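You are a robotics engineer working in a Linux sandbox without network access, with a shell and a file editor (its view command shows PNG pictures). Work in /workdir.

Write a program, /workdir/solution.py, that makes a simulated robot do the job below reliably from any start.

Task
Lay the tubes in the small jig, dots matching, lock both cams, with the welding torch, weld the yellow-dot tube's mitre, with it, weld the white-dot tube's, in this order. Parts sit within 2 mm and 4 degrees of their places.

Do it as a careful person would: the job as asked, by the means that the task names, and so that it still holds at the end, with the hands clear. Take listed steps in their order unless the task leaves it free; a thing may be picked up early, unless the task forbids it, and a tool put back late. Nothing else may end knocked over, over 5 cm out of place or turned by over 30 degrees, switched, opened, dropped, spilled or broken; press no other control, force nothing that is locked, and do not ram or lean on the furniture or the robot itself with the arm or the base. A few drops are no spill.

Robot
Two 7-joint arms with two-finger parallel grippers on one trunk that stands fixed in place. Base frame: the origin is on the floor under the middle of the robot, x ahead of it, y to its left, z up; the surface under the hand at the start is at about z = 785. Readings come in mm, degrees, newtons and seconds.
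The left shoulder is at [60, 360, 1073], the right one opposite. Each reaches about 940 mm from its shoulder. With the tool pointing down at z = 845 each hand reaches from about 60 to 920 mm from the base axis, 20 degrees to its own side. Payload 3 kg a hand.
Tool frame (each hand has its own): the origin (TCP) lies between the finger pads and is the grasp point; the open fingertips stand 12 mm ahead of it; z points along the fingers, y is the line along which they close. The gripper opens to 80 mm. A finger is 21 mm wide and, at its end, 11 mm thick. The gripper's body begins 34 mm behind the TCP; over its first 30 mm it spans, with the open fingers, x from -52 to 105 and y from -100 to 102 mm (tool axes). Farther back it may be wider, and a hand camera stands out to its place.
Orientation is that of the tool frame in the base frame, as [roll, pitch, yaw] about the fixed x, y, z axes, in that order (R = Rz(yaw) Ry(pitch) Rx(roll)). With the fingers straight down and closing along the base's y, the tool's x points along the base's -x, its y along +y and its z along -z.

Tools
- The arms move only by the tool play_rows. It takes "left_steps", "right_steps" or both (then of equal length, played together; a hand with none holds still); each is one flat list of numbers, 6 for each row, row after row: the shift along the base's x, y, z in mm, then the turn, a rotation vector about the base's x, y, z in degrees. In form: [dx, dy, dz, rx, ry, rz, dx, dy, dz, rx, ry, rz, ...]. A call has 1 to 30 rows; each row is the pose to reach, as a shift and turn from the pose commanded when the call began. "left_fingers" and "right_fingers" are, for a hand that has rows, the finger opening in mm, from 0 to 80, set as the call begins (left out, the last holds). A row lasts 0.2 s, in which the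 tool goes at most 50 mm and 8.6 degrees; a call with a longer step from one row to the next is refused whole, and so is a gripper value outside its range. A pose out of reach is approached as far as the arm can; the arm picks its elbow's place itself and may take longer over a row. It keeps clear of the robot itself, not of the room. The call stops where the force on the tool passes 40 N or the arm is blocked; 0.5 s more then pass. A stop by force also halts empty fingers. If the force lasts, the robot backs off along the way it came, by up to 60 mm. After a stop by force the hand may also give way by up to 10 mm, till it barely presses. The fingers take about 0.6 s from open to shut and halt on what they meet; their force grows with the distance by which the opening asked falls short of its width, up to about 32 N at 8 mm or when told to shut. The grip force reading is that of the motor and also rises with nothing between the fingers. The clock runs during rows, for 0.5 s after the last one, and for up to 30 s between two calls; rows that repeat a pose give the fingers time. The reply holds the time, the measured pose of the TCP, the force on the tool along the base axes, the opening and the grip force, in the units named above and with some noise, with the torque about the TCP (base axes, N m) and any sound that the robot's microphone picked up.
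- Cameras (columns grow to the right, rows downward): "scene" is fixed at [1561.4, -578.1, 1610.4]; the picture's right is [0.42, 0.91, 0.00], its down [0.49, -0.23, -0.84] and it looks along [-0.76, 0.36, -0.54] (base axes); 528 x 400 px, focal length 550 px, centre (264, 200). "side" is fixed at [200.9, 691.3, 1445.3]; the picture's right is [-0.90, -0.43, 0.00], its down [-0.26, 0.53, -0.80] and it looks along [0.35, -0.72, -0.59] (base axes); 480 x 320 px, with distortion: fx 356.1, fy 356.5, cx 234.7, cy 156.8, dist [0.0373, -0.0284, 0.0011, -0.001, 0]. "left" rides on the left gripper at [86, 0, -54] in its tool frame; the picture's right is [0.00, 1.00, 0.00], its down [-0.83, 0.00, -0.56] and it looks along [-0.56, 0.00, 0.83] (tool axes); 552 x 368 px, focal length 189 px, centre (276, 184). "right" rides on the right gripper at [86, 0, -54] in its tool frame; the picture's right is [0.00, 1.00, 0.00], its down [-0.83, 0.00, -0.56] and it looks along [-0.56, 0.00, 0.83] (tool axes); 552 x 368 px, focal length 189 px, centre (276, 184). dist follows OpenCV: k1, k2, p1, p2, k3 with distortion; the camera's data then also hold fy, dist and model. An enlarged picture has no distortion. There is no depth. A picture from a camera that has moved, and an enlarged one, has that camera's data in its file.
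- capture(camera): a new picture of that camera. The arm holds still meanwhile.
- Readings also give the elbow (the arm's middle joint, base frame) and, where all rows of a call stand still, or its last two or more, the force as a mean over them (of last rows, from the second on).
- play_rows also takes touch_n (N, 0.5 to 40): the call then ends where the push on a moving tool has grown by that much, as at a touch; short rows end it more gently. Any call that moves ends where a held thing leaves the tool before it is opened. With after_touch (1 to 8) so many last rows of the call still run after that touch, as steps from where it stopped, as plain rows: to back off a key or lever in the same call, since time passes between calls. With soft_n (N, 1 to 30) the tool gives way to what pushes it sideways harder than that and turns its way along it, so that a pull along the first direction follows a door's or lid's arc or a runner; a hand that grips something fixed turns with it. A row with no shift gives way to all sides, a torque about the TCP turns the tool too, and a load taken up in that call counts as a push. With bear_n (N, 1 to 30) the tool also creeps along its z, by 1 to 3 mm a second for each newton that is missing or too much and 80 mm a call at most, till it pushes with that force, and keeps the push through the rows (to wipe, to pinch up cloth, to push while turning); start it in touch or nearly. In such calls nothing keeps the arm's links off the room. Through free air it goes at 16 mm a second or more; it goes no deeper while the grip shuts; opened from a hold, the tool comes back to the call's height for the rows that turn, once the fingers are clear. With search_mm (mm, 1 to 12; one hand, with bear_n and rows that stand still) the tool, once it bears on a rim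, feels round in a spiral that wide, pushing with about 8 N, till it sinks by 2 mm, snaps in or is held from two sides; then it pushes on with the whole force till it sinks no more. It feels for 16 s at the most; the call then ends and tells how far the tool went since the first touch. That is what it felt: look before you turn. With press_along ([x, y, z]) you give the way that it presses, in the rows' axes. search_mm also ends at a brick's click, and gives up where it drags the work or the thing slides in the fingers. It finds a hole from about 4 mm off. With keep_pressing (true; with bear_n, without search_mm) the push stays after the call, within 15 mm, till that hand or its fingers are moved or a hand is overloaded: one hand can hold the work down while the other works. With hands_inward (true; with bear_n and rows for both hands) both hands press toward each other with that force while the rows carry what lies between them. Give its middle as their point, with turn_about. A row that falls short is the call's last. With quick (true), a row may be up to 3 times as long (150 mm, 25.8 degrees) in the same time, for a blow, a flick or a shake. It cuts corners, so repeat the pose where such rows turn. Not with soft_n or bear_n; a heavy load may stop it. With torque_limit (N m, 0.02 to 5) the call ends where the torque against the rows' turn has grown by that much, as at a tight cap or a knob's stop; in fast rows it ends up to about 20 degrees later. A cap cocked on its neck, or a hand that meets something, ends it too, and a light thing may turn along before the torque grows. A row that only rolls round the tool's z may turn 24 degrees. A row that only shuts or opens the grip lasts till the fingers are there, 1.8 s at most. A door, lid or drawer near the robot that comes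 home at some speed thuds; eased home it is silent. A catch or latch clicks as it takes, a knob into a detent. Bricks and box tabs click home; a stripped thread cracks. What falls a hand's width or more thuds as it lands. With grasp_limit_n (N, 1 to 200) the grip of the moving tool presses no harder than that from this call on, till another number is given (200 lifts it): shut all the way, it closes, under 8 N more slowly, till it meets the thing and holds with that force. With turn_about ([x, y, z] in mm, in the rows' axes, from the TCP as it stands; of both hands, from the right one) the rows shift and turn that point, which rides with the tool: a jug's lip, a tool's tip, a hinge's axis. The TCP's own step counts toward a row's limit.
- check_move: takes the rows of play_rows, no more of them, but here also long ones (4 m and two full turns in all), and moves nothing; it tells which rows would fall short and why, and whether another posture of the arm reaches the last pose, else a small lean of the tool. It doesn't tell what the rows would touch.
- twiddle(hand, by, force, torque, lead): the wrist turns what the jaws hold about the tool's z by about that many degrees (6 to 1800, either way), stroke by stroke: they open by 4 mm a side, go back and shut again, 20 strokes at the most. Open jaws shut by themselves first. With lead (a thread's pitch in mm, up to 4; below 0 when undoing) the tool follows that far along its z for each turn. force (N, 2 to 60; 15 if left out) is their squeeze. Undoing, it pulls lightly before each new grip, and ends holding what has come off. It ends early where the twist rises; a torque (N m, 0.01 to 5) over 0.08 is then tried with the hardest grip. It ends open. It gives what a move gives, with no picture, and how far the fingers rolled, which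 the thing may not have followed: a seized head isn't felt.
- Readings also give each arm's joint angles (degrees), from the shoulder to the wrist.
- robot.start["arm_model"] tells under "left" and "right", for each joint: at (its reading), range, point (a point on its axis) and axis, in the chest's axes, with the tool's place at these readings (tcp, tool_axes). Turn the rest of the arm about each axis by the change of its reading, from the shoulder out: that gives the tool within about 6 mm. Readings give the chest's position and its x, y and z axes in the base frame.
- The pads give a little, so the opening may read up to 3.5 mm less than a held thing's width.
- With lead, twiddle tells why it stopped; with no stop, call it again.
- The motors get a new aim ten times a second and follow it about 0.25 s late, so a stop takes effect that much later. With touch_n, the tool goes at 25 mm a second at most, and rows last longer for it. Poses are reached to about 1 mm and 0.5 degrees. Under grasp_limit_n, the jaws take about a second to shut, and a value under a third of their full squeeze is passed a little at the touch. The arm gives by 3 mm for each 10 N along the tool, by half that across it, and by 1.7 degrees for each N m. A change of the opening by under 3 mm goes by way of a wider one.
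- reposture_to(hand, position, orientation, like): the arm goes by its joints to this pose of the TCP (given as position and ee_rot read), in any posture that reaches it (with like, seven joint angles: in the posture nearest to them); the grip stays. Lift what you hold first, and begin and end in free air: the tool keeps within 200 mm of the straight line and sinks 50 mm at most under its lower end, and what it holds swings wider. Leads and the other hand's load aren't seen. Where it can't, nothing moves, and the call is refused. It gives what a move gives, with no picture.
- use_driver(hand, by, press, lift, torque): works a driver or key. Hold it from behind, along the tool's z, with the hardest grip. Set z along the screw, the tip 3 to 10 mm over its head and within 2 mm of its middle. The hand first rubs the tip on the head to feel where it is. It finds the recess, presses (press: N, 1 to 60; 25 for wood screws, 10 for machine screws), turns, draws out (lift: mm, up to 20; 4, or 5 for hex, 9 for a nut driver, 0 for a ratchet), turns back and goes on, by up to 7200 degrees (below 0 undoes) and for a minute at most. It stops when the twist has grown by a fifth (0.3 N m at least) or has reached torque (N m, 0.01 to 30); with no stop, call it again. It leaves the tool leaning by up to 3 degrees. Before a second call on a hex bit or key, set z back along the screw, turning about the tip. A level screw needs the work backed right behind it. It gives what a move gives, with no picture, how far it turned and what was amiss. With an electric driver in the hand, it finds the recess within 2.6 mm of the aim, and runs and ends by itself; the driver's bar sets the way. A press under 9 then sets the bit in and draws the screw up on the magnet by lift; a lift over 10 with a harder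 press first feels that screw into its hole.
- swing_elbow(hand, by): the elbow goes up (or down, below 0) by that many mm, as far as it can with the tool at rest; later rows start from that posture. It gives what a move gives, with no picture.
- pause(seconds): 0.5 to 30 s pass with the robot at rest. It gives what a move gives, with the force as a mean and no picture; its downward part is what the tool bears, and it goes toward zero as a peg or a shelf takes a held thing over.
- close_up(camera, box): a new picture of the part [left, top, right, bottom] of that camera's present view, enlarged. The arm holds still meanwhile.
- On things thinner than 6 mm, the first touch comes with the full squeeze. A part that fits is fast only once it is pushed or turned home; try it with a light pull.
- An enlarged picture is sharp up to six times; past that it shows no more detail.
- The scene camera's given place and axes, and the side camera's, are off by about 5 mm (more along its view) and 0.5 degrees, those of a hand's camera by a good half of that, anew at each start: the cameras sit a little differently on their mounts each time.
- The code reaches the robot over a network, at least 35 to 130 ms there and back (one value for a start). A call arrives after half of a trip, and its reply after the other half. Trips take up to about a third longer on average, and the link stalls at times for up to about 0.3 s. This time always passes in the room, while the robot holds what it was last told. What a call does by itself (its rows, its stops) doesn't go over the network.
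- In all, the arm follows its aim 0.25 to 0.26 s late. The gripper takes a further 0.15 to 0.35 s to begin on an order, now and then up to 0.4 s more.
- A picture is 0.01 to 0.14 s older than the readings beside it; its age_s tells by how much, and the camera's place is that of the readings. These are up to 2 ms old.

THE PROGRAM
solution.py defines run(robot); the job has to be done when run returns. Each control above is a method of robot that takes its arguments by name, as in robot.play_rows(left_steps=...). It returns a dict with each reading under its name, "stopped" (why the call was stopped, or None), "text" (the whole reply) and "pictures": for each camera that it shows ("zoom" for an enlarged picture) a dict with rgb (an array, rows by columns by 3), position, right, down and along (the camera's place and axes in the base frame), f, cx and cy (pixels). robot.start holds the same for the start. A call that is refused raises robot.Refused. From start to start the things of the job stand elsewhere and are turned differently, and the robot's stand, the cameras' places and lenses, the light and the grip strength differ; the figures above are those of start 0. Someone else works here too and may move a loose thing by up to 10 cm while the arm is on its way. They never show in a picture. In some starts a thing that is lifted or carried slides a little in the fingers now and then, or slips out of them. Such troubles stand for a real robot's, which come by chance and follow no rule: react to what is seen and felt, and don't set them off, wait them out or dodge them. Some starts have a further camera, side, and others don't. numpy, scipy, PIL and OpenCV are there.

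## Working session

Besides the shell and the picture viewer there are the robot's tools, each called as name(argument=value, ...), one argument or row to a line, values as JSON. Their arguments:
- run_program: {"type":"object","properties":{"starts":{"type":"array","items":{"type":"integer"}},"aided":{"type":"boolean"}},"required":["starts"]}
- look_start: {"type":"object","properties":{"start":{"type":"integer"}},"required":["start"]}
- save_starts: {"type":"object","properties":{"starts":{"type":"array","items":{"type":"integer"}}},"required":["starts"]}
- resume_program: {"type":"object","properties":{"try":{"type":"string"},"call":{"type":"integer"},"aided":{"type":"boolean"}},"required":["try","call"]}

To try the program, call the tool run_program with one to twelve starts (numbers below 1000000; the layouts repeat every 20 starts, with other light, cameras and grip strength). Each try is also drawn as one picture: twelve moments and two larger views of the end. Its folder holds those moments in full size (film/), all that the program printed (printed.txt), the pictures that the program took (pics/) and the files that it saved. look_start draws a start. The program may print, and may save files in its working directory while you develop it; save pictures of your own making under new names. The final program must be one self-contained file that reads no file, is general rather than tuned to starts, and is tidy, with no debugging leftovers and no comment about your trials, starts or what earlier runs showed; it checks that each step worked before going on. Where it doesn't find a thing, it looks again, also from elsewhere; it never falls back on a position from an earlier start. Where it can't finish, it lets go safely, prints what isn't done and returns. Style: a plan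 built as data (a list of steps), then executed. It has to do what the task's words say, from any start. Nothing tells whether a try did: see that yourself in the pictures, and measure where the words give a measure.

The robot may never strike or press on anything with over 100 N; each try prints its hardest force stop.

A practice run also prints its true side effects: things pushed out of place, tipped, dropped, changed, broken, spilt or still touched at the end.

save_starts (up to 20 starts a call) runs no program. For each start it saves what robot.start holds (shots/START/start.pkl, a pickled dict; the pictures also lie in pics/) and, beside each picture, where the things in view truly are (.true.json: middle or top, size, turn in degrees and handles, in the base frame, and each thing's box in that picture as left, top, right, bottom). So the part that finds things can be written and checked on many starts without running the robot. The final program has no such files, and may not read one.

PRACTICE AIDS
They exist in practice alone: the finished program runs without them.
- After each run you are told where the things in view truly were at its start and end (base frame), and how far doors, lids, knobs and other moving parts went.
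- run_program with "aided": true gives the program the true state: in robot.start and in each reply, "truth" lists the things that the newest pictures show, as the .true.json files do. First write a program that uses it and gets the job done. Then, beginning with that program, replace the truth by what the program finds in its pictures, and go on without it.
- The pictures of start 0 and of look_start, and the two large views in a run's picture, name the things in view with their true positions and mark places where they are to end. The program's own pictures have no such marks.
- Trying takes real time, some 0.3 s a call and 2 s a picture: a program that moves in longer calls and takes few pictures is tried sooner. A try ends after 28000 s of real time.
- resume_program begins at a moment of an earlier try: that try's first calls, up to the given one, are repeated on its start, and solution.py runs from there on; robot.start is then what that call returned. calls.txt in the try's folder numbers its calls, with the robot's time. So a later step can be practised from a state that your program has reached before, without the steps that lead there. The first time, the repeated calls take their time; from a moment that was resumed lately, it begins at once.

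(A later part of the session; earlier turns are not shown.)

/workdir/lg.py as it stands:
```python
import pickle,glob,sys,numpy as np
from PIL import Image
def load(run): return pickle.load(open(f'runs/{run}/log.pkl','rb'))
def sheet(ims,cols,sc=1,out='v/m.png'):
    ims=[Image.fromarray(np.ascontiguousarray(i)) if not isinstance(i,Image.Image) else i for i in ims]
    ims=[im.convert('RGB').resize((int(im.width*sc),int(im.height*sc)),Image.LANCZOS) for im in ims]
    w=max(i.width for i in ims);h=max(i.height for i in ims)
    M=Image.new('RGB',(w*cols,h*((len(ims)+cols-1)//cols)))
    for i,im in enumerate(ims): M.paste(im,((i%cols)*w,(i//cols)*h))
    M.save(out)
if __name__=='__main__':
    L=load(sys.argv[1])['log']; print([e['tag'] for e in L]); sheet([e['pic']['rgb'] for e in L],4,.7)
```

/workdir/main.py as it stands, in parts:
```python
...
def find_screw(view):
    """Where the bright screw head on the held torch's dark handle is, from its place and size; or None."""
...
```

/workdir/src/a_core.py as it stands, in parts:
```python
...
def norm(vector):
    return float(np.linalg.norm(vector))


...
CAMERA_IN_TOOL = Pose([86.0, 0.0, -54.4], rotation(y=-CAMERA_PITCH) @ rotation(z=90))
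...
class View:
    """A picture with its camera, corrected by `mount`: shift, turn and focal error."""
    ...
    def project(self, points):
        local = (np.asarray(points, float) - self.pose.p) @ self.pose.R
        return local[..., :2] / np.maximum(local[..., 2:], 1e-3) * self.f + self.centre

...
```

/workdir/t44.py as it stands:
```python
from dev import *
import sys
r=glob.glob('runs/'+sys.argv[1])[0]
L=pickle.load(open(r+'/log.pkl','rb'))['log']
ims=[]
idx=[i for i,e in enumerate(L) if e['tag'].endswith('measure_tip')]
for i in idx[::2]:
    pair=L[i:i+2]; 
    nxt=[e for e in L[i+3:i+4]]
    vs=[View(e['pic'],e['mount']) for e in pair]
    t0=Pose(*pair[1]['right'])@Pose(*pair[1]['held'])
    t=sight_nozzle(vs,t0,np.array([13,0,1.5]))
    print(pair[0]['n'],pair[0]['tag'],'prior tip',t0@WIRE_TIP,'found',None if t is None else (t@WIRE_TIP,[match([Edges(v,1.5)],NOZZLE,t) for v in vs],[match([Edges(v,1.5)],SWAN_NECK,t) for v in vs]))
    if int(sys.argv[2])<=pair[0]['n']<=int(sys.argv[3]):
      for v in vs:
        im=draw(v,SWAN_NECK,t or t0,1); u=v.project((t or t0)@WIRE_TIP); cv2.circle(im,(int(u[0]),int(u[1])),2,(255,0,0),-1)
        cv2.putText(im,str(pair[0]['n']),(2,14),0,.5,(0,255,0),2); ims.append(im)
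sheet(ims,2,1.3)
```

```bash
cd /workdir && python3 t44.py 063_start216 270 490; cat dev.py | head -40; ls v
```

```text
282 weld:yellow/measure_tip prior tip [497.28 -38.69 861.21] found (array([498.56, -59.54, 858.21]), [0.6539730990042933, 0.6824340385285873], [0.6412751109562682, 0.631396876330541])
332 weld:yellow/measure_tip prior tip [496.7  -37.96 861.85] found (array([497.33, -54.17, 860.33]), [0.6702102682031763, 0.6322058658351924], [0.5869037033121653, 0.5993336569898959])
410 weld:yellow/measure_tip prior tip [496.78 -36.63 861.81] found (array([498.23, -56.68, 859.13]), [0.6855378812593038, 0.686985440710182], [0.6415715774902261, 0.6333349789581448])
481 weld:yellow/measure_tip prior tip [497.01 -35.42 860.94] found (array([494.28, -42.42, 861.37]), [0.6860868385720178, 0.6875800966114557], [0.6473617606903181, 0.6277291136671607])
565 weld:yellow/measure_tip prior tip [494.87 -36.68 860.27] found (array([492.95, -39.67, 861.24]), [0.6808053580261958, 0.6310521375457757], [0.6345850360336568, 0.6026418900498671])
609 weld:yellow/measure_tip prior tip [497.35 -38.31 859.02] found (array([499.28, -44.6 , 858.52]), [0.6721211245909778, 0.6795393789334262], [0.6346017172618421, 0.6337990825018508])
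685 weld:yellow/measure_tip prior tip [498.55 -40.08 858.46] found (array([498.36, -39.79, 858.35]), [0.6406923143050492, 0.6451638411949893], [0.6173775027612541, 0.5820054724054213])
import glob,pickle,time,numpy as np
from lg import sheet
exec(''.join(open(f).read() for f in sorted(glob.glob('/workdir/src/[a-f]_*.py'))))
np.set_printoptions(precision=2,suppress=True,linewidth=200)
def runs(pat): return [(r.split('start')[-1],pickle.load(open(r+'/log.pkl','rb'))) for r in sorted(glob.glob('runs/'+pat))]
def pics(D,pre): return [e for e in D['log'] if e['tag'].startswith(pre)]
def tr(e): return {t['name']:t for t in e['truth'] or []}
def torch_true(T):
    import lib1
    G,R=lib1.torch_truth(T); return Pose(G,R@rotation(z=1.2)@np.diag([1,1,-1.]))
def draw(view,shape,pose,k=1,col=(0,255,0),im=None):
    im=cv2.resize(view.rgb,None,fx=k,fy=k,interpolation=cv2.INTER_CUBIC) if im is None else im
    p,t=shape.outline(pose.inverse@view.pose.p)
    for u in view.project(pose@p)*k:
        if abs(u).max()<5000: cv2.circle(im,(int(u[0]),int(u[1])),0 if k<2 else 1,col,-1)
    return im
def diff(P,Q): D=Q.inverse@P; return np.r_[D.p,rotation_vector(D.R)]
a.png
a.txt
b.png
b.txt
c1.png
c4.png
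c9.png
cab.png
cal.pkl
fin.png
m.png
m_left0.png
m_left1.png
m_right0.png
m_right1.png
m_scene0.png
m_scene1.png
w13.png
w13b.png
w13c.png
w14.png
w15.png
w16.png
```

View /workdir/v/m.png

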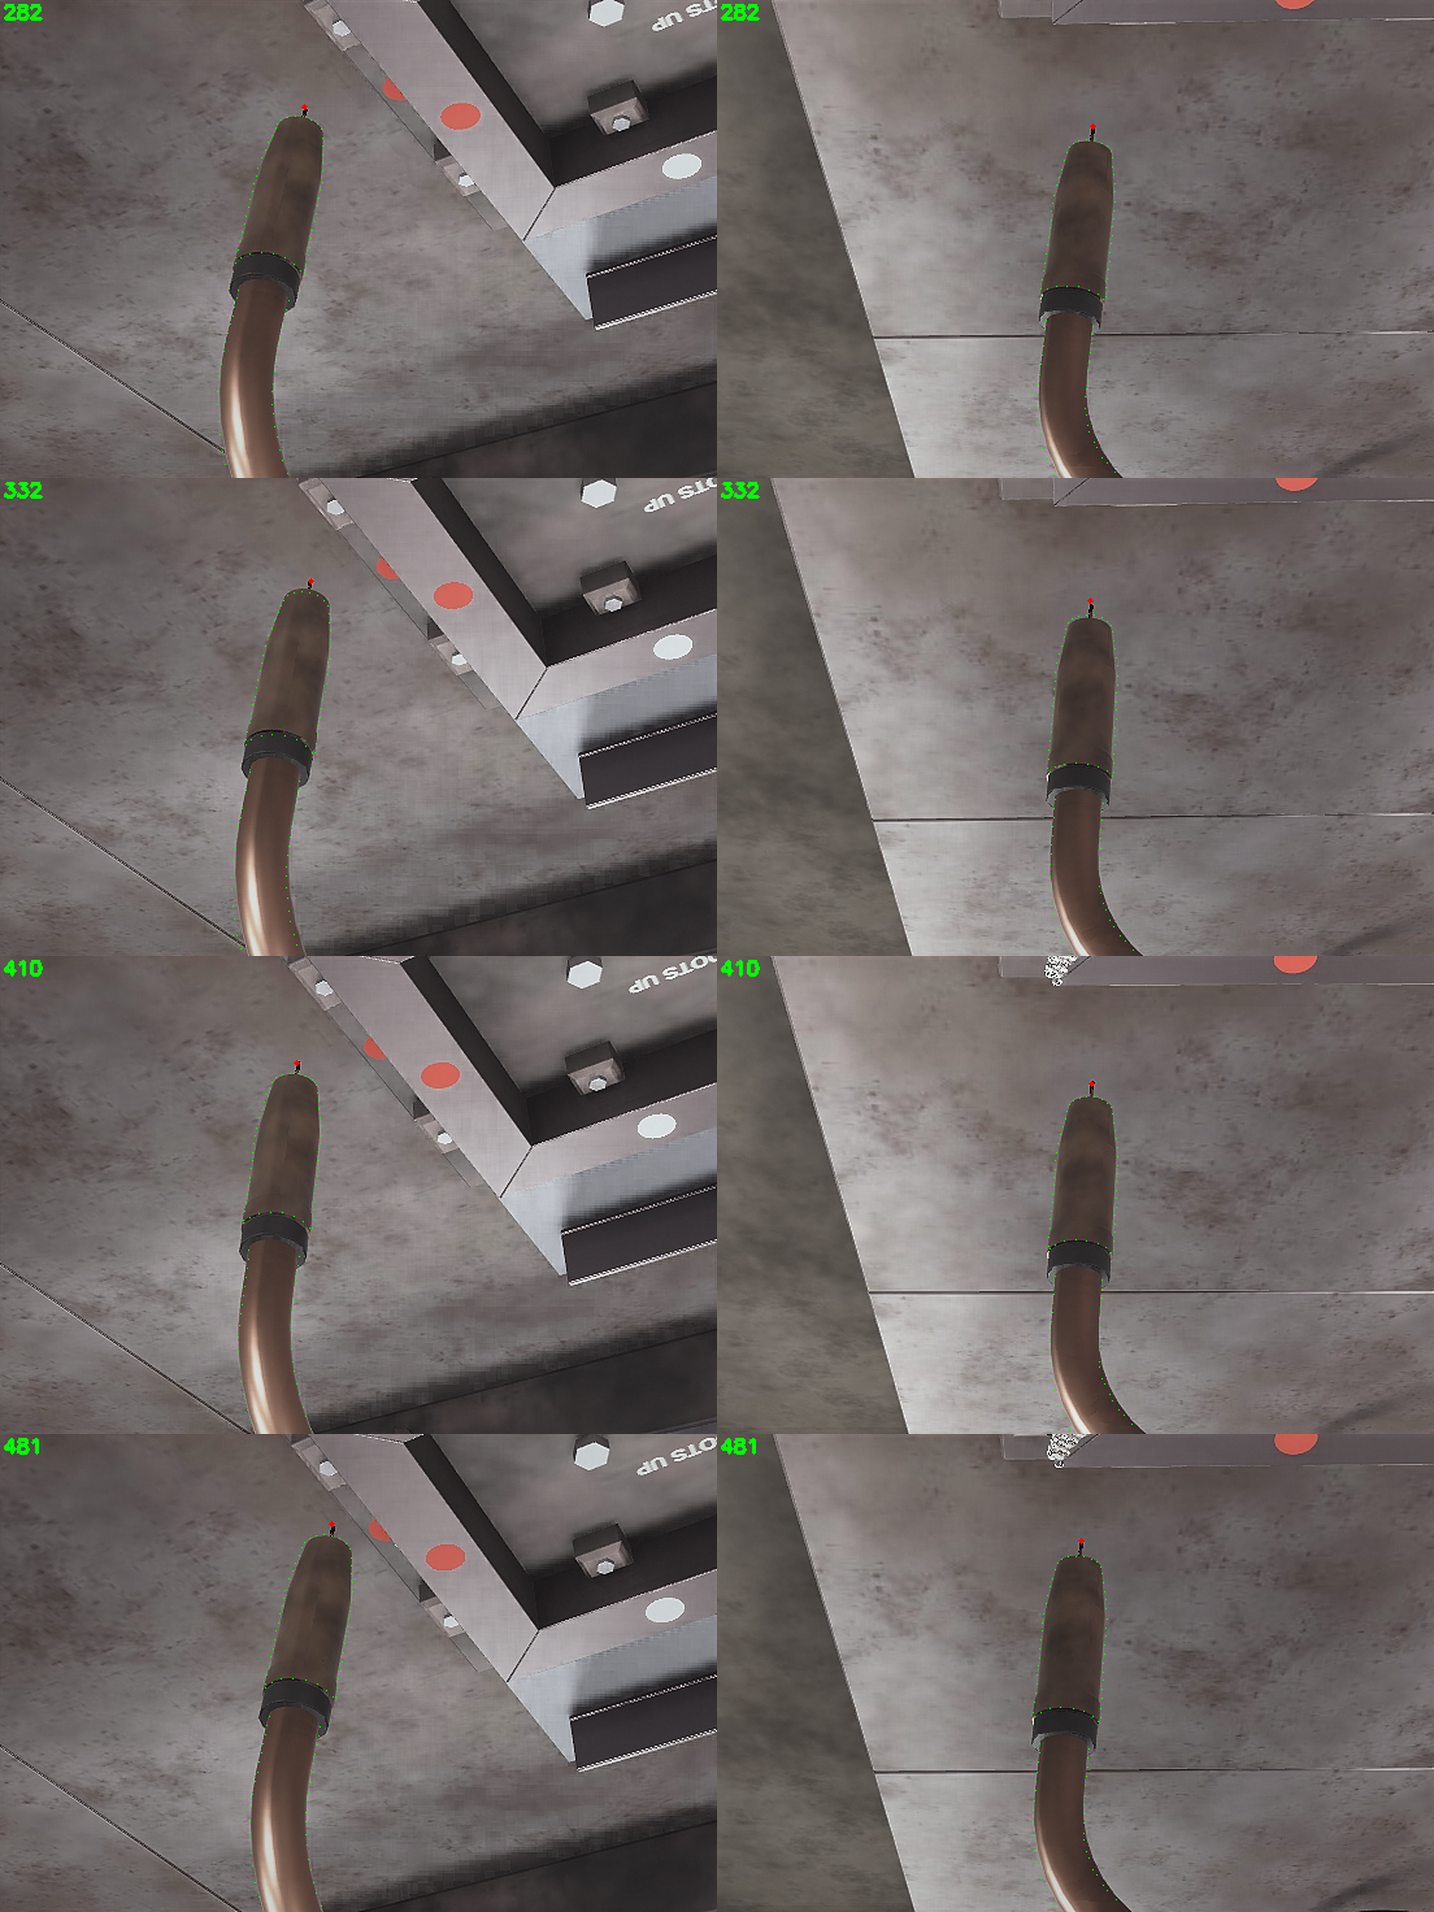

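```bash
cd /workdir && cat > t54.py <<'E'
from dev import *
import sys
r=glob.glob('runs/'+sys.argv[1])[0]
L=pickle.load(open(r+'/log.pkl','rb'))['log']
piv=np.array([-10.5,0,-1.5])
for e in L:
    if e['tag'].endswith('track_torch') and int(sys.argv[2])<=e['n']<=int(sys.argv[3]):
        v=View(e['pic'],e['mount'],CAMERA_IN_TOOL); s=find_screw(v)
        if s is None: print(e['n'],None); continue
        print(e['n'],e['tag'].split('/')[-2][:10],'px',v.project(s),'s',s,'r %.2f ang %.2f'%(norm(s-piv),np.degrees(np.arctan2((s-piv)[2],(s-piv)[0]))))
E
python3 t54.py 063_start216 240 700; sed -n 1,116p src/a_core.py
```

```text
246 hover:yell px [276.3   99.95] s [74.66 -1.3   3.86] r 85.34 ang 3.60
249 hover:yell px [276.32  99.97] s [74.63 -1.29  4.  ] r 85.32 ang 3.69
257 hover:yell px [276.38 100.  ] s [74.65 -1.28  3.83] r 85.33 ang 3.58
260 hover:yell px [276.4  100.01] s [74.65 -1.27  3.82] r 85.33 ang 3.58
268 hover:yell px [276.38 100.  ] s [74.68 -1.28  3.7 ] r 85.35 ang 3.49
271 hover:yell px [276.39 100.01] s [74.68 -1.27  3.65] r 85.35 ang 3.46
279 hover:yell px [276.59  99.98] s [74.71 -1.21  3.53] r 85.37 ang 3.38
287 measure_ti px [276.8  99.9] s [74.73 -1.15  3.55] r 85.39 ang 3.39
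294 line_up:ye px [276.95  99.93] s [74.61 -1.1   4.21] r 85.31 ang 3.84
297 line_up:ye px [277.09  99.86] s [74.64 -1.06  4.12] r 85.33 ang 3.78
300 line_up:ye px [279.14  98.23] s [74.75 -0.4   6.21] r 85.60 ang 5.17
307 hover:yell px [282.88 100.43] s [74.86  0.66  1.99] r 85.44 ang 2.34
310 hover:yell px [283.53 102.33] s [74.81  0.77 -0.52] r 85.32 ang 0.66
318 hover:yell px [283.51 102.61] s [74.69  0.78 -0.25] r 85.20 ang 0.84
321 hover:yell px [283.56 102.57] s [74.77  0.78 -0.63] r 85.28 ang 0.58
329 hover:yell px [283.7  102.58] s [74.8   0.81 -0.82] r 85.31 ang 0.45
337 measure_ti px [283.83 102.42] s [74.75  0.87 -0.33] r 85.26 ang 0.79
344 line_up:ye px [283.93 102.41] s [74.75  0.89 -0.33] r 85.27 ang 0.78
347 line_up:ye px [283.94 102.38] s [74.86  0.88 -0.87] r 85.37 ang 0.43
350 line_up:ye px [284.02 102.29] s [74.76  0.92 -0.22] r 85.28 ang 0.86
353 line_up:ye px [284.03 102.3 ] s [74.74  0.93 -0.1 ] r 85.26 ang 0.94
356 line_up:ye px [285.27 100.42] s [74.86  1.37  2.05] r 85.44 ang 2.38
359 line_up:ye px [285.38 100.44] s [74.89  1.4   1.85] r 85.46 ang 2.24
374 hover:yell px [287.21 108.71] s [74.44  1.54 -6.75] r 85.12 ang -3.54
377 hover:yell px [287.35 109.03] s [74.22  1.61 -6.13] r 84.87 ang -3.13
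385 hover:yell px [287.44 108.88] s [74.24  1.64 -6.03] r 84.88 ang -3.06
388 hover:yell px [287.47 108.8 ] s [74.3   1.64 -6.24] r 84.95 ang -3.20
396 hover:yell px [287.54 108.66] s [74.34  1.65 -6.25] r 84.99 ang -3.20
399 hover:yell px [287.56 108.61] s [74.37  1.65 -6.31] r 85.02 ang -3.25
407 hover:yell px [287.65 108.5 ] s [74.35  1.69 -6.1 ] r 84.99 ang -3.11
415 measure_ti px [287.74 108.16] s [74.47  1.7  -6.25] r 85.12 ang -3.20
422 line_up:ye px [287.82 107.97] s [74.54  1.71 -6.36] r 85.20 ang -3.27
425 line_up:ye px [287.85 107.89] s [74.53  1.73 -6.22] r 85.18 ang -3.18
428 line_up:ye px [287.88 107.83] s [74.59  1.72 -6.44] r 85.25 ang -3.32
455 hover:yell px [275.89 103.95] s [75.69 -1.41 -7.18] r 86.39 ang -3.77
459 hover:yell px [276.04 104.05] s [75.65 -1.37 -7.08] r 86.34 ang -3.70
467 hover:yell px [276.11 104.07] s [75.72 -1.36 -7.47] r 86.44 ang -3.96
470 hover:yell px [276.14 104.06] s [75.72 -1.35 -7.45] r 86.43 ang -3.95
478 hover:yell px [276.22 103.96] s [75.75 -1.33 -7.48] r 86.47 ang -3.97
486 measure_ti px [276.27 103.9 ] s [75.73 -1.32 -7.33] r 86.44 ang -3.87
493 line_up:ye px [276.41 103.92] s [75.69 -1.28 -7.15] r 86.39 ang -3.75
496 line_up:ye px [276.52 103.98] s [75.66 -1.25 -7.03] r 86.34 ang -3.68
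499 line_up:ye px [276.58 104.02] s [75.66 -1.23 -7.09] r 86.35 ang -3.72
502 line_up:ye px [276.58 104.06] s [75.55 -1.23 -6.61] r 86.21 ang -3.40
505 line_up:ye px [276.63 104.08] s [75.6  -1.22 -6.87] r 86.28 ang -3.57
508 line_up:ye px [276.66 104.12] s [75.65 -1.22 -7.17] r 86.34 ang -3.76
511 line_up:ye px [276.73 104.14] s [75.68 -1.2  -7.35] r 86.39 ang -3.89
514 line_up:ye px [276.76 104.14] s [75.73 -1.19 -7.61] r 86.46 ang -4.05
529 hover:yell px [287.64 126.19] s [ 74.12   0.97 -20.53] r 86.74 ang -12.67
532 hover:yell px [287.6  124.93] s [ 74.23   0.98 -20.05] r 86.74 ang -12.35
540 hover:yell px [287.67 123.48] s [ 74.3    1.03 -19.28] r 86.65 ang -11.84
543 hover:yell px [287.77 123.29] s [ 74.37   1.04 -19.39] r 86.74 ang -11.91
551 hover:yell px [287.93 122.88] s [ 74.42   1.08 -19.27] r 86.76 ang -11.82
554 hover:yell px [287.95 122.87] s [ 74.45   1.08 -19.38] r 86.82 ang -11.88
562 hover:yell px [288.03 122.78] s [ 74.4    1.11 -19.15] r 86.72 ang -11.74
570 measure_ti px [288.16 122.63] s [ 74.31   1.16 -18.72] r 86.55 ang -11.48
577 line_up:ye px [295.69  93.86] s [ 79.6    2.53 -17.49] r 91.55 ang -10.06
584 hover:yell px [295.57  93.69] s [ 79.68   2.48 -17.77] r 91.67 ang -10.23
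587 hover:yell px [295.48  93.7 ] s [ 79.69   2.45 -17.89] r 91.70 ang -10.30
595 hover:yell px [295.46  93.83] s [ 79.66   2.46 -17.82] r 91.66 ang -10.26
598 hover:yell px [295.47  93.85] s [ 79.64   2.47 -17.71] r 91.62 ang -10.19
606 hover:yell px [295.45  93.96] s [ 79.64   2.46 -17.82] r 91.63 ang -10.26
614 measure_ti px [295.37  93.99] s [ 79.62   2.45 -17.77] r 91.61 ang -10.23
621 line_up:ye px [295.29  93.9 ] s [ 79.63   2.44 -17.72] r 91.61 ang -10.20
624 line_up:ye px [295.34  93.9 ] s [ 79.63   2.45 -17.69] r 91.60 ang -10.18
627 line_up:ye px [295.3  93.9] s [ 79.62   2.44 -17.66] r 91.59 ang -10.16
630 line_up:ye px [295.31  93.88] s [ 79.63   2.44 -17.66] r 91.60 ang -10.16
633 line_up:ye px [295.32  93.81] s [ 79.64   2.44 -17.68] r 91.61 ang -10.17
636 line_up:ye px [295.31  93.9 ] s [ 79.63   2.44 -17.7 ] r 91.61 ang -10.19
639 line_up:ye px [295.29  93.88] s [ 79.64   2.43 -17.77] r 91.63 ang -10.23
642 line_up:ye px [295.33  93.84] s [ 79.63   2.45 -17.63] r 91.59 ang -10.15
645 line_up:ye px [295.38  93.82] s [ 79.65   2.45 -17.74] r 91.63 ang -10.21
660 hover:yell px [295.28  93.81] s [ 79.64   2.44 -17.65] r 91.60 ang -10.15
663 hover:yell px [295.24  93.76] s [ 79.66   2.42 -17.72] r 91.64 ang -10.20
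671 hover:yell px [295.22  93.76] s [ 79.66   2.42 -17.73] r 91.64 ang -10.21
674 hover:yell px [295.24  93.78] s [ 79.64   2.43 -17.62] r 91.60 ang -10.14
682 hover:yell px [295.2   93.83] s [ 79.64   2.42 -17.66] r 91.61 ang -10.17
690 measure_ti px [295.16  93.89] s [ 79.63   2.41 -17.73] r 91.62 ang -10.21
697 line_up:ye px [295.13  93.83] s [ 79.62   2.42 -17.58] r 91.58 ang -10.11
700 line_up:ye px [295.18  93.79] s [ 79.61   2.43 -17.46] r 91.55 ang -10.05
"""Lay three mitred tubes in the small jig, lock its cams and weld the two mitres.

The left hand lays the tubes, turns the cams and pulls the torch's trigger; the right hand holds the torch.
Everything is found in the pictures of the hand cameras. Lengths are in mm and angles in degrees.
The steps are listed in PLAN, at the end of the file.
"""

from copy import copy
from itertools import product

import cv2
import numpy as np
from scipy.optimize import least_squares
from scipy.spatial.transform import Rotation


# ---------------------------------------------------------------- geometry

def rotation(x=0.0, y=0.0, z=0.0):
    """Matrix of a rotation vector given in degrees."""
    return Rotation.from_rotvec([x, y, z], degrees=True).as_matrix()


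def rotation_vector(matrix):
    return Rotation.from_matrix(matrix).as_rotvec(degrees=True)


def norm(vector):
    return float(np.linalg.norm(vector))


def unit(vectors):
    vectors = np.asarray(vectors, float)
    return vectors / np.maximum(np.linalg.norm(vectors, axis=-1, keepdims=True), 1e-9)


def wrap(angle):
    return (angle + 180.0) % 360.0 - 180.0


def bearing(vector):
    return float(np.degrees(np.arctan2(vector[1], vector[0])))


class Pose:
    """A rigid frame; `pose @ other` chains frames or maps points."""

    def __init__(self, p=(0.0, 0.0, 0.0), R=None):
        self.p = np.array(p, float)
        self.R = np.eye(3) if R is None else R

    def __matmul__(self, other):
        if isinstance(other, Pose):
            return Pose(self.p + self.R @ other.p, self.R @ other.R)
        return np.asarray(other, float) @ self.R.T + self.p

    @property
    def inverse(self):
        return Pose(-self.R.T @ self.p, self.R.T)

    @property
    def yaw(self):
        return bearing(self.R[:, 0])

    def shifted(self, vector):
        return Pose(self.p + vector, self.R)

    def raised(self, dz):
        return self.shifted([0.0, 0.0, dz])

    def at_height(self, z):
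        return self.raised(z - self.p[2])

    def gap_to(self, other):
        """Distance in mm and angle in degrees to another pose."""
        return norm(other.p - self.p), norm(rotation_vector(other.R @ self.R.T))


DOWN = np.diag([-1.0, 1.0, -1.0])
CAMERA_PITCH = 34.2
CAMERA_IN_TOOL = Pose([86.0, 0.0, -54.4], rotation(y=-CAMERA_PITCH) @ rotation(z=90))


# ---------------------------------------------------------------- pictures

class View:
    """A picture with its camera, corrected by `mount`: shift, turn and focal error."""

    def __init__(self, picture, mount, stated=None):
        self.picture = picture
        self.rgb = picture['rgb']
        stated = stated or Pose(picture['position'], np.c_[picture['right'], picture['down'], picture['along']])
        self.pose = stated @ Pose(mount[:3], rotation(*mount[3:6]))
        self.f = picture['f'] * (1.0 + mount[6] / 100.0)
        self.centre = np.array([picture['cx'], picture['cy']])

    def within(self, frame):
        """The same view, with points given in another frame."""
        view = copy(self)
        view.pose = frame.inverse @ self.pose
        return view

    def project(self, points):
        local = (np.asarray(points, float) - self.pose.p) @ self.pose.R
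        return local[..., :2] / np.maximum(local[..., 2:], 1e-3) * self.f + self.centre

    def rays(self, pixels):
        flat = (np.asarray(pixels, float) - self.centre) / self.f
        return unit(np.concatenate([flat, np.ones_like(flat[..., :1])], -1) @ self.pose.R.T)

    def sample(self, image, points):
        """Values of an image of this view at 3-D points; zero outside the picture."""
        pixels = (self.project(points) - 0.5).astype(np.float32)
        grid = pixels.reshape(-1, pixels.shape[-2], 2)
        values = cv2.remap(image, grid, None, cv2.INTER_LINEAR)
        return values.reshape(pixels.shape[:-1] + image.shape[2:])
```

```bash
cd /workdir && cat t34.py; cat t35.py; cat t52.py; python3 t52.py '063*' | tail -30
```

```text
from dev import *
import sys,os
C=pickle.load(open('beads.pkl','rb')) if os.path.exists('beads.pkl') else {}
for r in sorted(glob.glob('runs/'+sys.argv[1])):
    if not os.path.exists(r+'/log.pkl'): continue
    D=pickle.load(open(r+'/log.pkl','rb'))
    for e in D['log']:
        if 'bare_str' in e['tag'] or 'extra' in e['tag']:
            x='x'+e['tag'].split(':')[-1] if 'extra' in e['tag'] else ''
            C['%s/%s%s%d%s'%(r[6:8],r.split('start')[1],e['tag'][5],e['n'],x)]={k:e[k] for k in('pic','mount','jig','tag')}
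    del D
pickle.dump(C,open('beads.pkl','wb')); print(len(C))
from dev import *
import sys,re
C=pickle.load(open('beads.pkl','rb')); k=float(sys.argv[2]); ims=[]
for key,e in C.items():
    if not re.search(sys.argv[1],key): continue
    v=View(e['pic'],e['mount']); J=Pose(*e['jig']); sx=-1 if 'yellow' in e['tag'] else 1
    g=J@Pose([67.5*sx,0,25.5],rotation(z=90 if sx<0 else 180)@rotation(z=45))@plane_grid([0,0,0],7.5,22,k)
    im=v.sample(v.rgb,g).astype(np.float32); lo,hi=np.percentile(im,[1,99.5]); im=np.clip((im-lo)/(hi-lo)*255,0,255).astype(np.uint8); h,w=im.shape[:2]
    for a in np.r_[np.arange(0,36,5),35.36]:
        x=int(w/2+(17.68-a)/k); cv2.line(im,(x,h-8),(x,h),(0,255,0),1)
    cv2.putText(im,key,(2,14),0,.5,(0,255,0),2); ims.append(im)
sheet(ims,int(1650/ims[0].shape[1]),1)
import glob,re,sys,numpy as np
np.set_printoptions(precision=2,suppress=True,linewidth=200)
for r in sorted(sum([glob.glob('runs/'+p) for p in sys.argv[1:]],[])):
    L=open(r+'/log.txt').read().split('\n')
    zs=[]; Ty=None; pend=None; Tw=[]; 
    for i,l in enumerate(L):
        t=re.sub(r' +',' ',l.strip())
        if t.startswith('< mean_torque'): Tm=np.array(t.split('[')[1].strip(' ]').split(),float)
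        m=re.match(r'< (track_torch|measure_tip) (True|False) tip in hand \[([^\]]*)\] <\[([^\]]*)\] \[([^\]]*)\]',t)
        if m:
            cur=np.array(m.group(3).split(),float); tw=-float(m.group(5).split()[1])
            if m.group(1)=='measure_tip': zs=[]; Tw=[]
            zs.append(cur[2])
            if pend: print(r[5:8],r.split('start')[1],pend[0],'tw %5.1f'%tw,'T',Tm,'Ty@weld %.2f'%np.mean(Tw),'pass %5.2f'%(cur[2]-pend[1]),' before',np.diff(zs[:-1])); pend=None
        m=re.match(r'#\d+ [\d.]+ play \(l .*\(r \d+ \([^)]*\) F \(([^)]*)\) T \[([^\]]*)\]',t)
        if m: Tw.append(float(m.group(2).split()[1]))
        if t.startswith('> weld_run:') and '(r 30' in L[i+1]: pend=(t[11:12],cur[2])
063 202 y tw  -5.5 T [ 0.04 -0.05  0.3 ] Ty@weld -0.01 pass  0.08  before [-0.02  0.03 -0.07 -0.03]
063 202 w tw  -5.4 T [ 0.05 -0.06  0.26] Ty@weld -0.01 pass  0.05  before [ 0.1  -0.01]
063 210 y tw  -0.7 T [ 0.02 -0.04  0.31] Ty@weld 0.00 pass -0.23  before [-0.06  0.01  0.  ]
063 210 w tw  -0.3 T [-0.   -0.03  0.47] Ty@weld -0.02 pass -0.11  before [-0.1  -0.01]
063 216 y tw -11.0 T [ 0.04 -0.04  0.25] Ty@weld 0.01 pass  5.46  before [ 0.04  0.07  0.22 -0.01]
063 221 y tw   3.0 T [ 0.04 -0.07 -0.08] Ty@weld -0.03 pass  0.44  before [1.   0.35 0.17 0.07]
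063 221 w tw   0.1 T [ 0.03 -0.05 -0.07] Ty@weld -0.03 pass  0.25  before [0.83 0.08 0.05 0.17]
063 224 y tw -10.5 T [ 0.08 -0.02 -0.17] Ty@weld 0.02 pass  0.10  before [ 0.05  0.03 -0.01 -0.02  0.04]
063 224 w tw -10.2 T [ 0.1   0.01 -0.21] Ty@weld 0.04 pass -0.01  before [ 0.04 -0.04  0.01  0.03 -0.02]
063 229 y tw   0.1 T [ 0.06 -0.01 -0.18] Ty@weld 0.00 pass  0.06  before [ 0.   -0.01]
063 229 w tw   0.1 T [ 0.05  0.02 -0.23] Ty@weld 0.06 pass  0.01  before [-0.09 -0.01 -0.04]
```

```bash
cd /workdir && python3 t35.py '^63/216' 0.11; python3 t52.py '04[4-9]*' | awk '{print}' | cut -c1-130
```

```text
044 160 y tw  -3.1 T [ 0.02 -0.02  0.29] Ty@weld 0.03 pass -0.16  before [-0.31 -0.15 -0.44 -0.17  0.  ]
044 160 w tw  -2.5 T [-0.02 -0.02  0.37] Ty@weld -0.00 pass -0.03  before [-0.08 -0.11  0.01]
045 161 y tw -15.5 T [ 0.04 -0.05 -0.05] Ty@weld 0.01 pass  0.36  before [ 0.09 -0.04  0.16]
045 161 w tw -15.9 T [ 0.05 -0.05 -0.06] Ty@weld -0.01 pass  0.03  before [ 0.47 -0.02  0.18  0.09]
045 163 y tw  -3.8 T [ 0.05 -0.03  0.25] Ty@weld 0.00 pass -0.05  before [-0.93 -7.17 -1.35 -0.44 -0.33 -0.39]
045 163 w tw  -2.7 T [ 0.01 -0.06  0.46] Ty@weld -0.04 pass  0.02  before [ 0.03 -0.05 -0.02]
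045 169 y tw -13.1 T [ 0.09  0.02 -0.13] Ty@weld 0.02 pass  5.67  before [-0.03  0.12 -0.1  -0.08]
045 169 w tw -12.0 T [ 0.12  0.04 -0.18] Ty@weld 0.06 pass  0.11  before [-0.87 -0.27 -0.13]
045 170 y tw   0.2 T [ 0.05 -0.04  0.31] Ty@weld 0.01 pass -0.18  before [-0.19 -0.11]
045 170 w tw   1.4 T [-0.   -0.02  0.47] Ty@weld 0.01 pass -0.06  before [-0.09 -0.04 -0.04]
046 166 y tw  -2.4 T [ 0.01 -0.03  0.33] Ty@weld 0.00 pass -0.41  before [-0.23 -0.15 -0.07]
046 166 w tw  -0.0 T [-0.01 -0.05  0.48] Ty@weld -0.04 pass  0.50  before [-0.57 -0.18 -1.41 -0.53]
046 172 y tw  -2.4 T [ 0.04 -0.06  0.3 ] Ty@weld -0.04 pass  0.13  before [-0.1  -0.04 -0.03 -0.09 -0.22]
046 172 w tw  -0.6 T [ 0.05 -0.06  0.24] Ty@weld -0.02 pass  0.03  before [-0.03 -0.04 -0.02]
046 173 y tw  -0.3 T [ 0.06 -0.04  0.32] Ty@weld 0.01 pass -0.21  before [-0.14 -0.06 -0.06 -0.19]
046 173 w tw   2.2 T [ 0.05 -0.04  0.3 ] Ty@weld -0.02 pass  0.15  before [-0.18 -0.06 -0.08 -0.08]
046 181 y tw -12.3 T [ 0.01 -0.06 -0.04] Ty@weld -0.03 pass  0.10  before [0.24 0.09 0.05 0.05 0.07 0.18]
046 181 w tw -12.8 T [ 0.06 -0.07 -0.05] Ty@weld -0.05 pass  0.20  before [0.54 0.08 0.03 0.06 0.12 0.08]
046 184 y tw  -7.9 T [ 0.07 -0.01 -0.2 ] Ty@weld 0.01 pass  0.00  before [ 0.07 -0.14  0.    0.02 -0.04  0.02  0.01]
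046 184 w tw  -7.7 T [ 0.09  0.04 -0.21] Ty@weld 0.03 pass -0.04  before [-0.07  0.02 -0.07]
046 189 y tw   6.2 T [ 0.06 -0.02 -0.18] Ty@weld -0.01 pass  0.00  before [0.02 0.01]
046 189 w tw   6.5 T [ 0.03  0.02 -0.24] Ty@weld 0.05 pass  0.00  before [-0.04  0.  ]
047 182 y tw  -3.7 T [ 0.05 -0.06  0.29] Ty@weld -0.01 pass  0.21  before [ 0.24  0.08 -0.08  0.09]
047 182 w tw  -0.2 T [ 0.07 -0.06  0.25] Ty@weld -0.03 pass  0.25  before [0.49 0.03]
047 185 y tw  -2.2 T [ 0.05 -0.07  0.3 ] Ty@weld -0.02 pass -0.48  before [-0.2  -0.08 -0.15]
047 185 w tw  -2.0 T [ 0.04 -0.04  0.31] Ty@weld -0.02 pass -0.30  before [-0.24 -0.13 -0.12 -0.13 -0.18]
047 187 y tw   2.6 T [ 0.07 -0.05  0.3 ] Ty@weld -0.01 pass -0.02  before [-0.01 -0.06 -0.01 -0.01]
047 187 w tw   1.9 T [ 0.04 -0.05  0.26] Ty@weld 0.01 pass  0.00  before [-0.01 -0.03  0.02 -0.01]
047 191 y tw  -4.1 T [ 0.06 -0.05  0.25] Ty@weld -0.01 pass  0.38  before [ 0.05 -0.06 -0.02 -0.12]
047 191 w tw  -3.9 T [ 0.09 -0.05  0.2 ] Ty@weld 0.01 pass  0.05  before [-0.03 -0.02]
047 194 y tw  -0.2 T [ 0.04 -0.06  0.32] Ty@weld -0.02 pass  0.00  before [ 0.07  0.02 -0.01 -0.02 -0.02]
047 194 w tw   0.3 T [ 0.02 -0.03  0.26] Ty@weld 0.01 pass -0.32  before [-0.25 -0.08 -0.13 -0.19]
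047 199 y tw  -1.0 T [ 0.03 -0.06  0.32] Ty@weld -0.02 pass  0.44  before [ 0.1   0.05 -0.16]
047 199 w tw   3.9 T [ 0.04 -0.07  0.36] Ty@weld -0.06 pass -0.01  before [ 0.01  0.   -0.01  0.01]
048 180 y tw  -1.6 T [ 0.05 -0.05  0.32] Ty@weld -0.00 pass -0.28  before [-0.44 -0.13 -0.2 ]
048 180 w tw  -0.9 T [ 0.03 -0.04  0.39] Ty@weld -0.03 pass -0.19  before [-0.53 -0.12]
048 188 y tw   5.1 T [ 0.08 -0.05  0.3 ] Ty@weld -0.03 pass -0.06  before [ 0.02 -0.04 -0.04]
048 188 w tw   5.3 T [ 0.06 -0.04  0.25] Ty@weld -0.00 pass  0.02  before [-0.03 -0.02 -0.02]
048 195 y tw  -2.2 T [ 0.04 -0.04  0.31] Ty@weld 0.01 pass -0.11  before [-0.06 -0.04 -0.07 -0.09 -0.07]
048 195 w tw  -1.5 T [ 0.02 -0.04  0.38] Ty@weld 0.01 pass -0.05  before [-0.21 -0.14]
048 196 y tw  -4.9 T [ 0.07 -0.03  0.24] Ty@weld -0.00 pass -0.02  before [-0.08 -0.01  0.   -0.16]
048 196 w tw  -4.4 T [ 0.06 -0.04  0.25] Ty@weld 0.02 pass -0.13  before [-0.31  0.04 -0.14 -0.03]
048 197 y tw  -2.5 T [ 0.03 -0.04  0.3 ] Ty@weld 0.02 pass -1.74  before [-0.3  -0.13 -0.16 -0.18 -0.1 ]
048 197 w tw  -1.2 T [ 0.06 -0.04  0.26] Ty@weld -0.02 pass -0.14  before [-0.11 -0.08 -0.13 -0.06 -0.01]
048 198 y tw  -2.1 T [ 0.02 -0.06  0.33] Ty@weld 0.02 pass -0.22  before [-0.17 -0.18 -0.27 -0.14 -0.1 ]
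048 198 w tw  -0.7 T [ 0.04 -0.06  0.3 ] Ty@weld -0.01 pass  0.04  before [-0.18 -0.08 -0.1 ]
049 201 y tw -14.4 T [ 0.04 -0.05 -0.04] Ty@weld -0.01 pass -0.06  before [-0.53 -0.16  0.1  -0.03]
049 201 w tw -14.8 T [ 0.06 -0.06 -0.04] Ty@weld -0.02 pass -0.04  before [-0.23 -0.04  0.03 -0.04 -0.02]
049 204 y tw  -3.8 T [ 0.1   0.01 -0.14] Ty@weld 0.04 pass  0.08  before [ 0.09 -0.04]
049 204 w tw  -3.8 T [ 0.1   0.03 -0.22] Ty@weld 0.06 pass -0.04  before [0.18 0.   0.  ]
049 209 y tw -14.7 T [ 0.11  0.04 -0.11] Ty@weld 0.02 pass -0.01  before [ 0.01 -0.08  0.04  0.01]
049 209 w tw -14.5 T [ 0.11  0.06 -0.18] Ty@weld 0.08 pass  0.02  before [-0.5  -0.17 -0.02 -0.03]
049 215 y tw  -1.7 T [ 0.05 -0.03  0.3 ] Ty@weld 0.01 pass -0.43  before [-0.23 -0.16]
049 215 w tw  -1.2 T [ 0.02 -0.04  0.39] Ty@weld -0.03 pass -6.02  before [-0.11 -0.03]
049 217 y tw  -2.0 T [ 0.06 -0.03  0.29] Ty@weld -0.00 pass  0.15  before [-0.16 -0.11 -0.11]
049 217 w tw  -1.2 T [ 0.06 -0.03  0.26] Ty@weld -0.00 pass -0.09  before [-0.31 -0.1  -0.04 -0.02 -0.05 -0.06]
049 219 y tw  -1.5 T [ 0.04 -0.05  0.34] Ty@weld -0.02 pass  0.07  before [-0.06 -0.07 -0.08]
049 219 w tw  -1.5 T [ 0.05 -0.04  0.4 ] Ty@weld 0.00 pass  0.07  before [0.01 0.02]
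```

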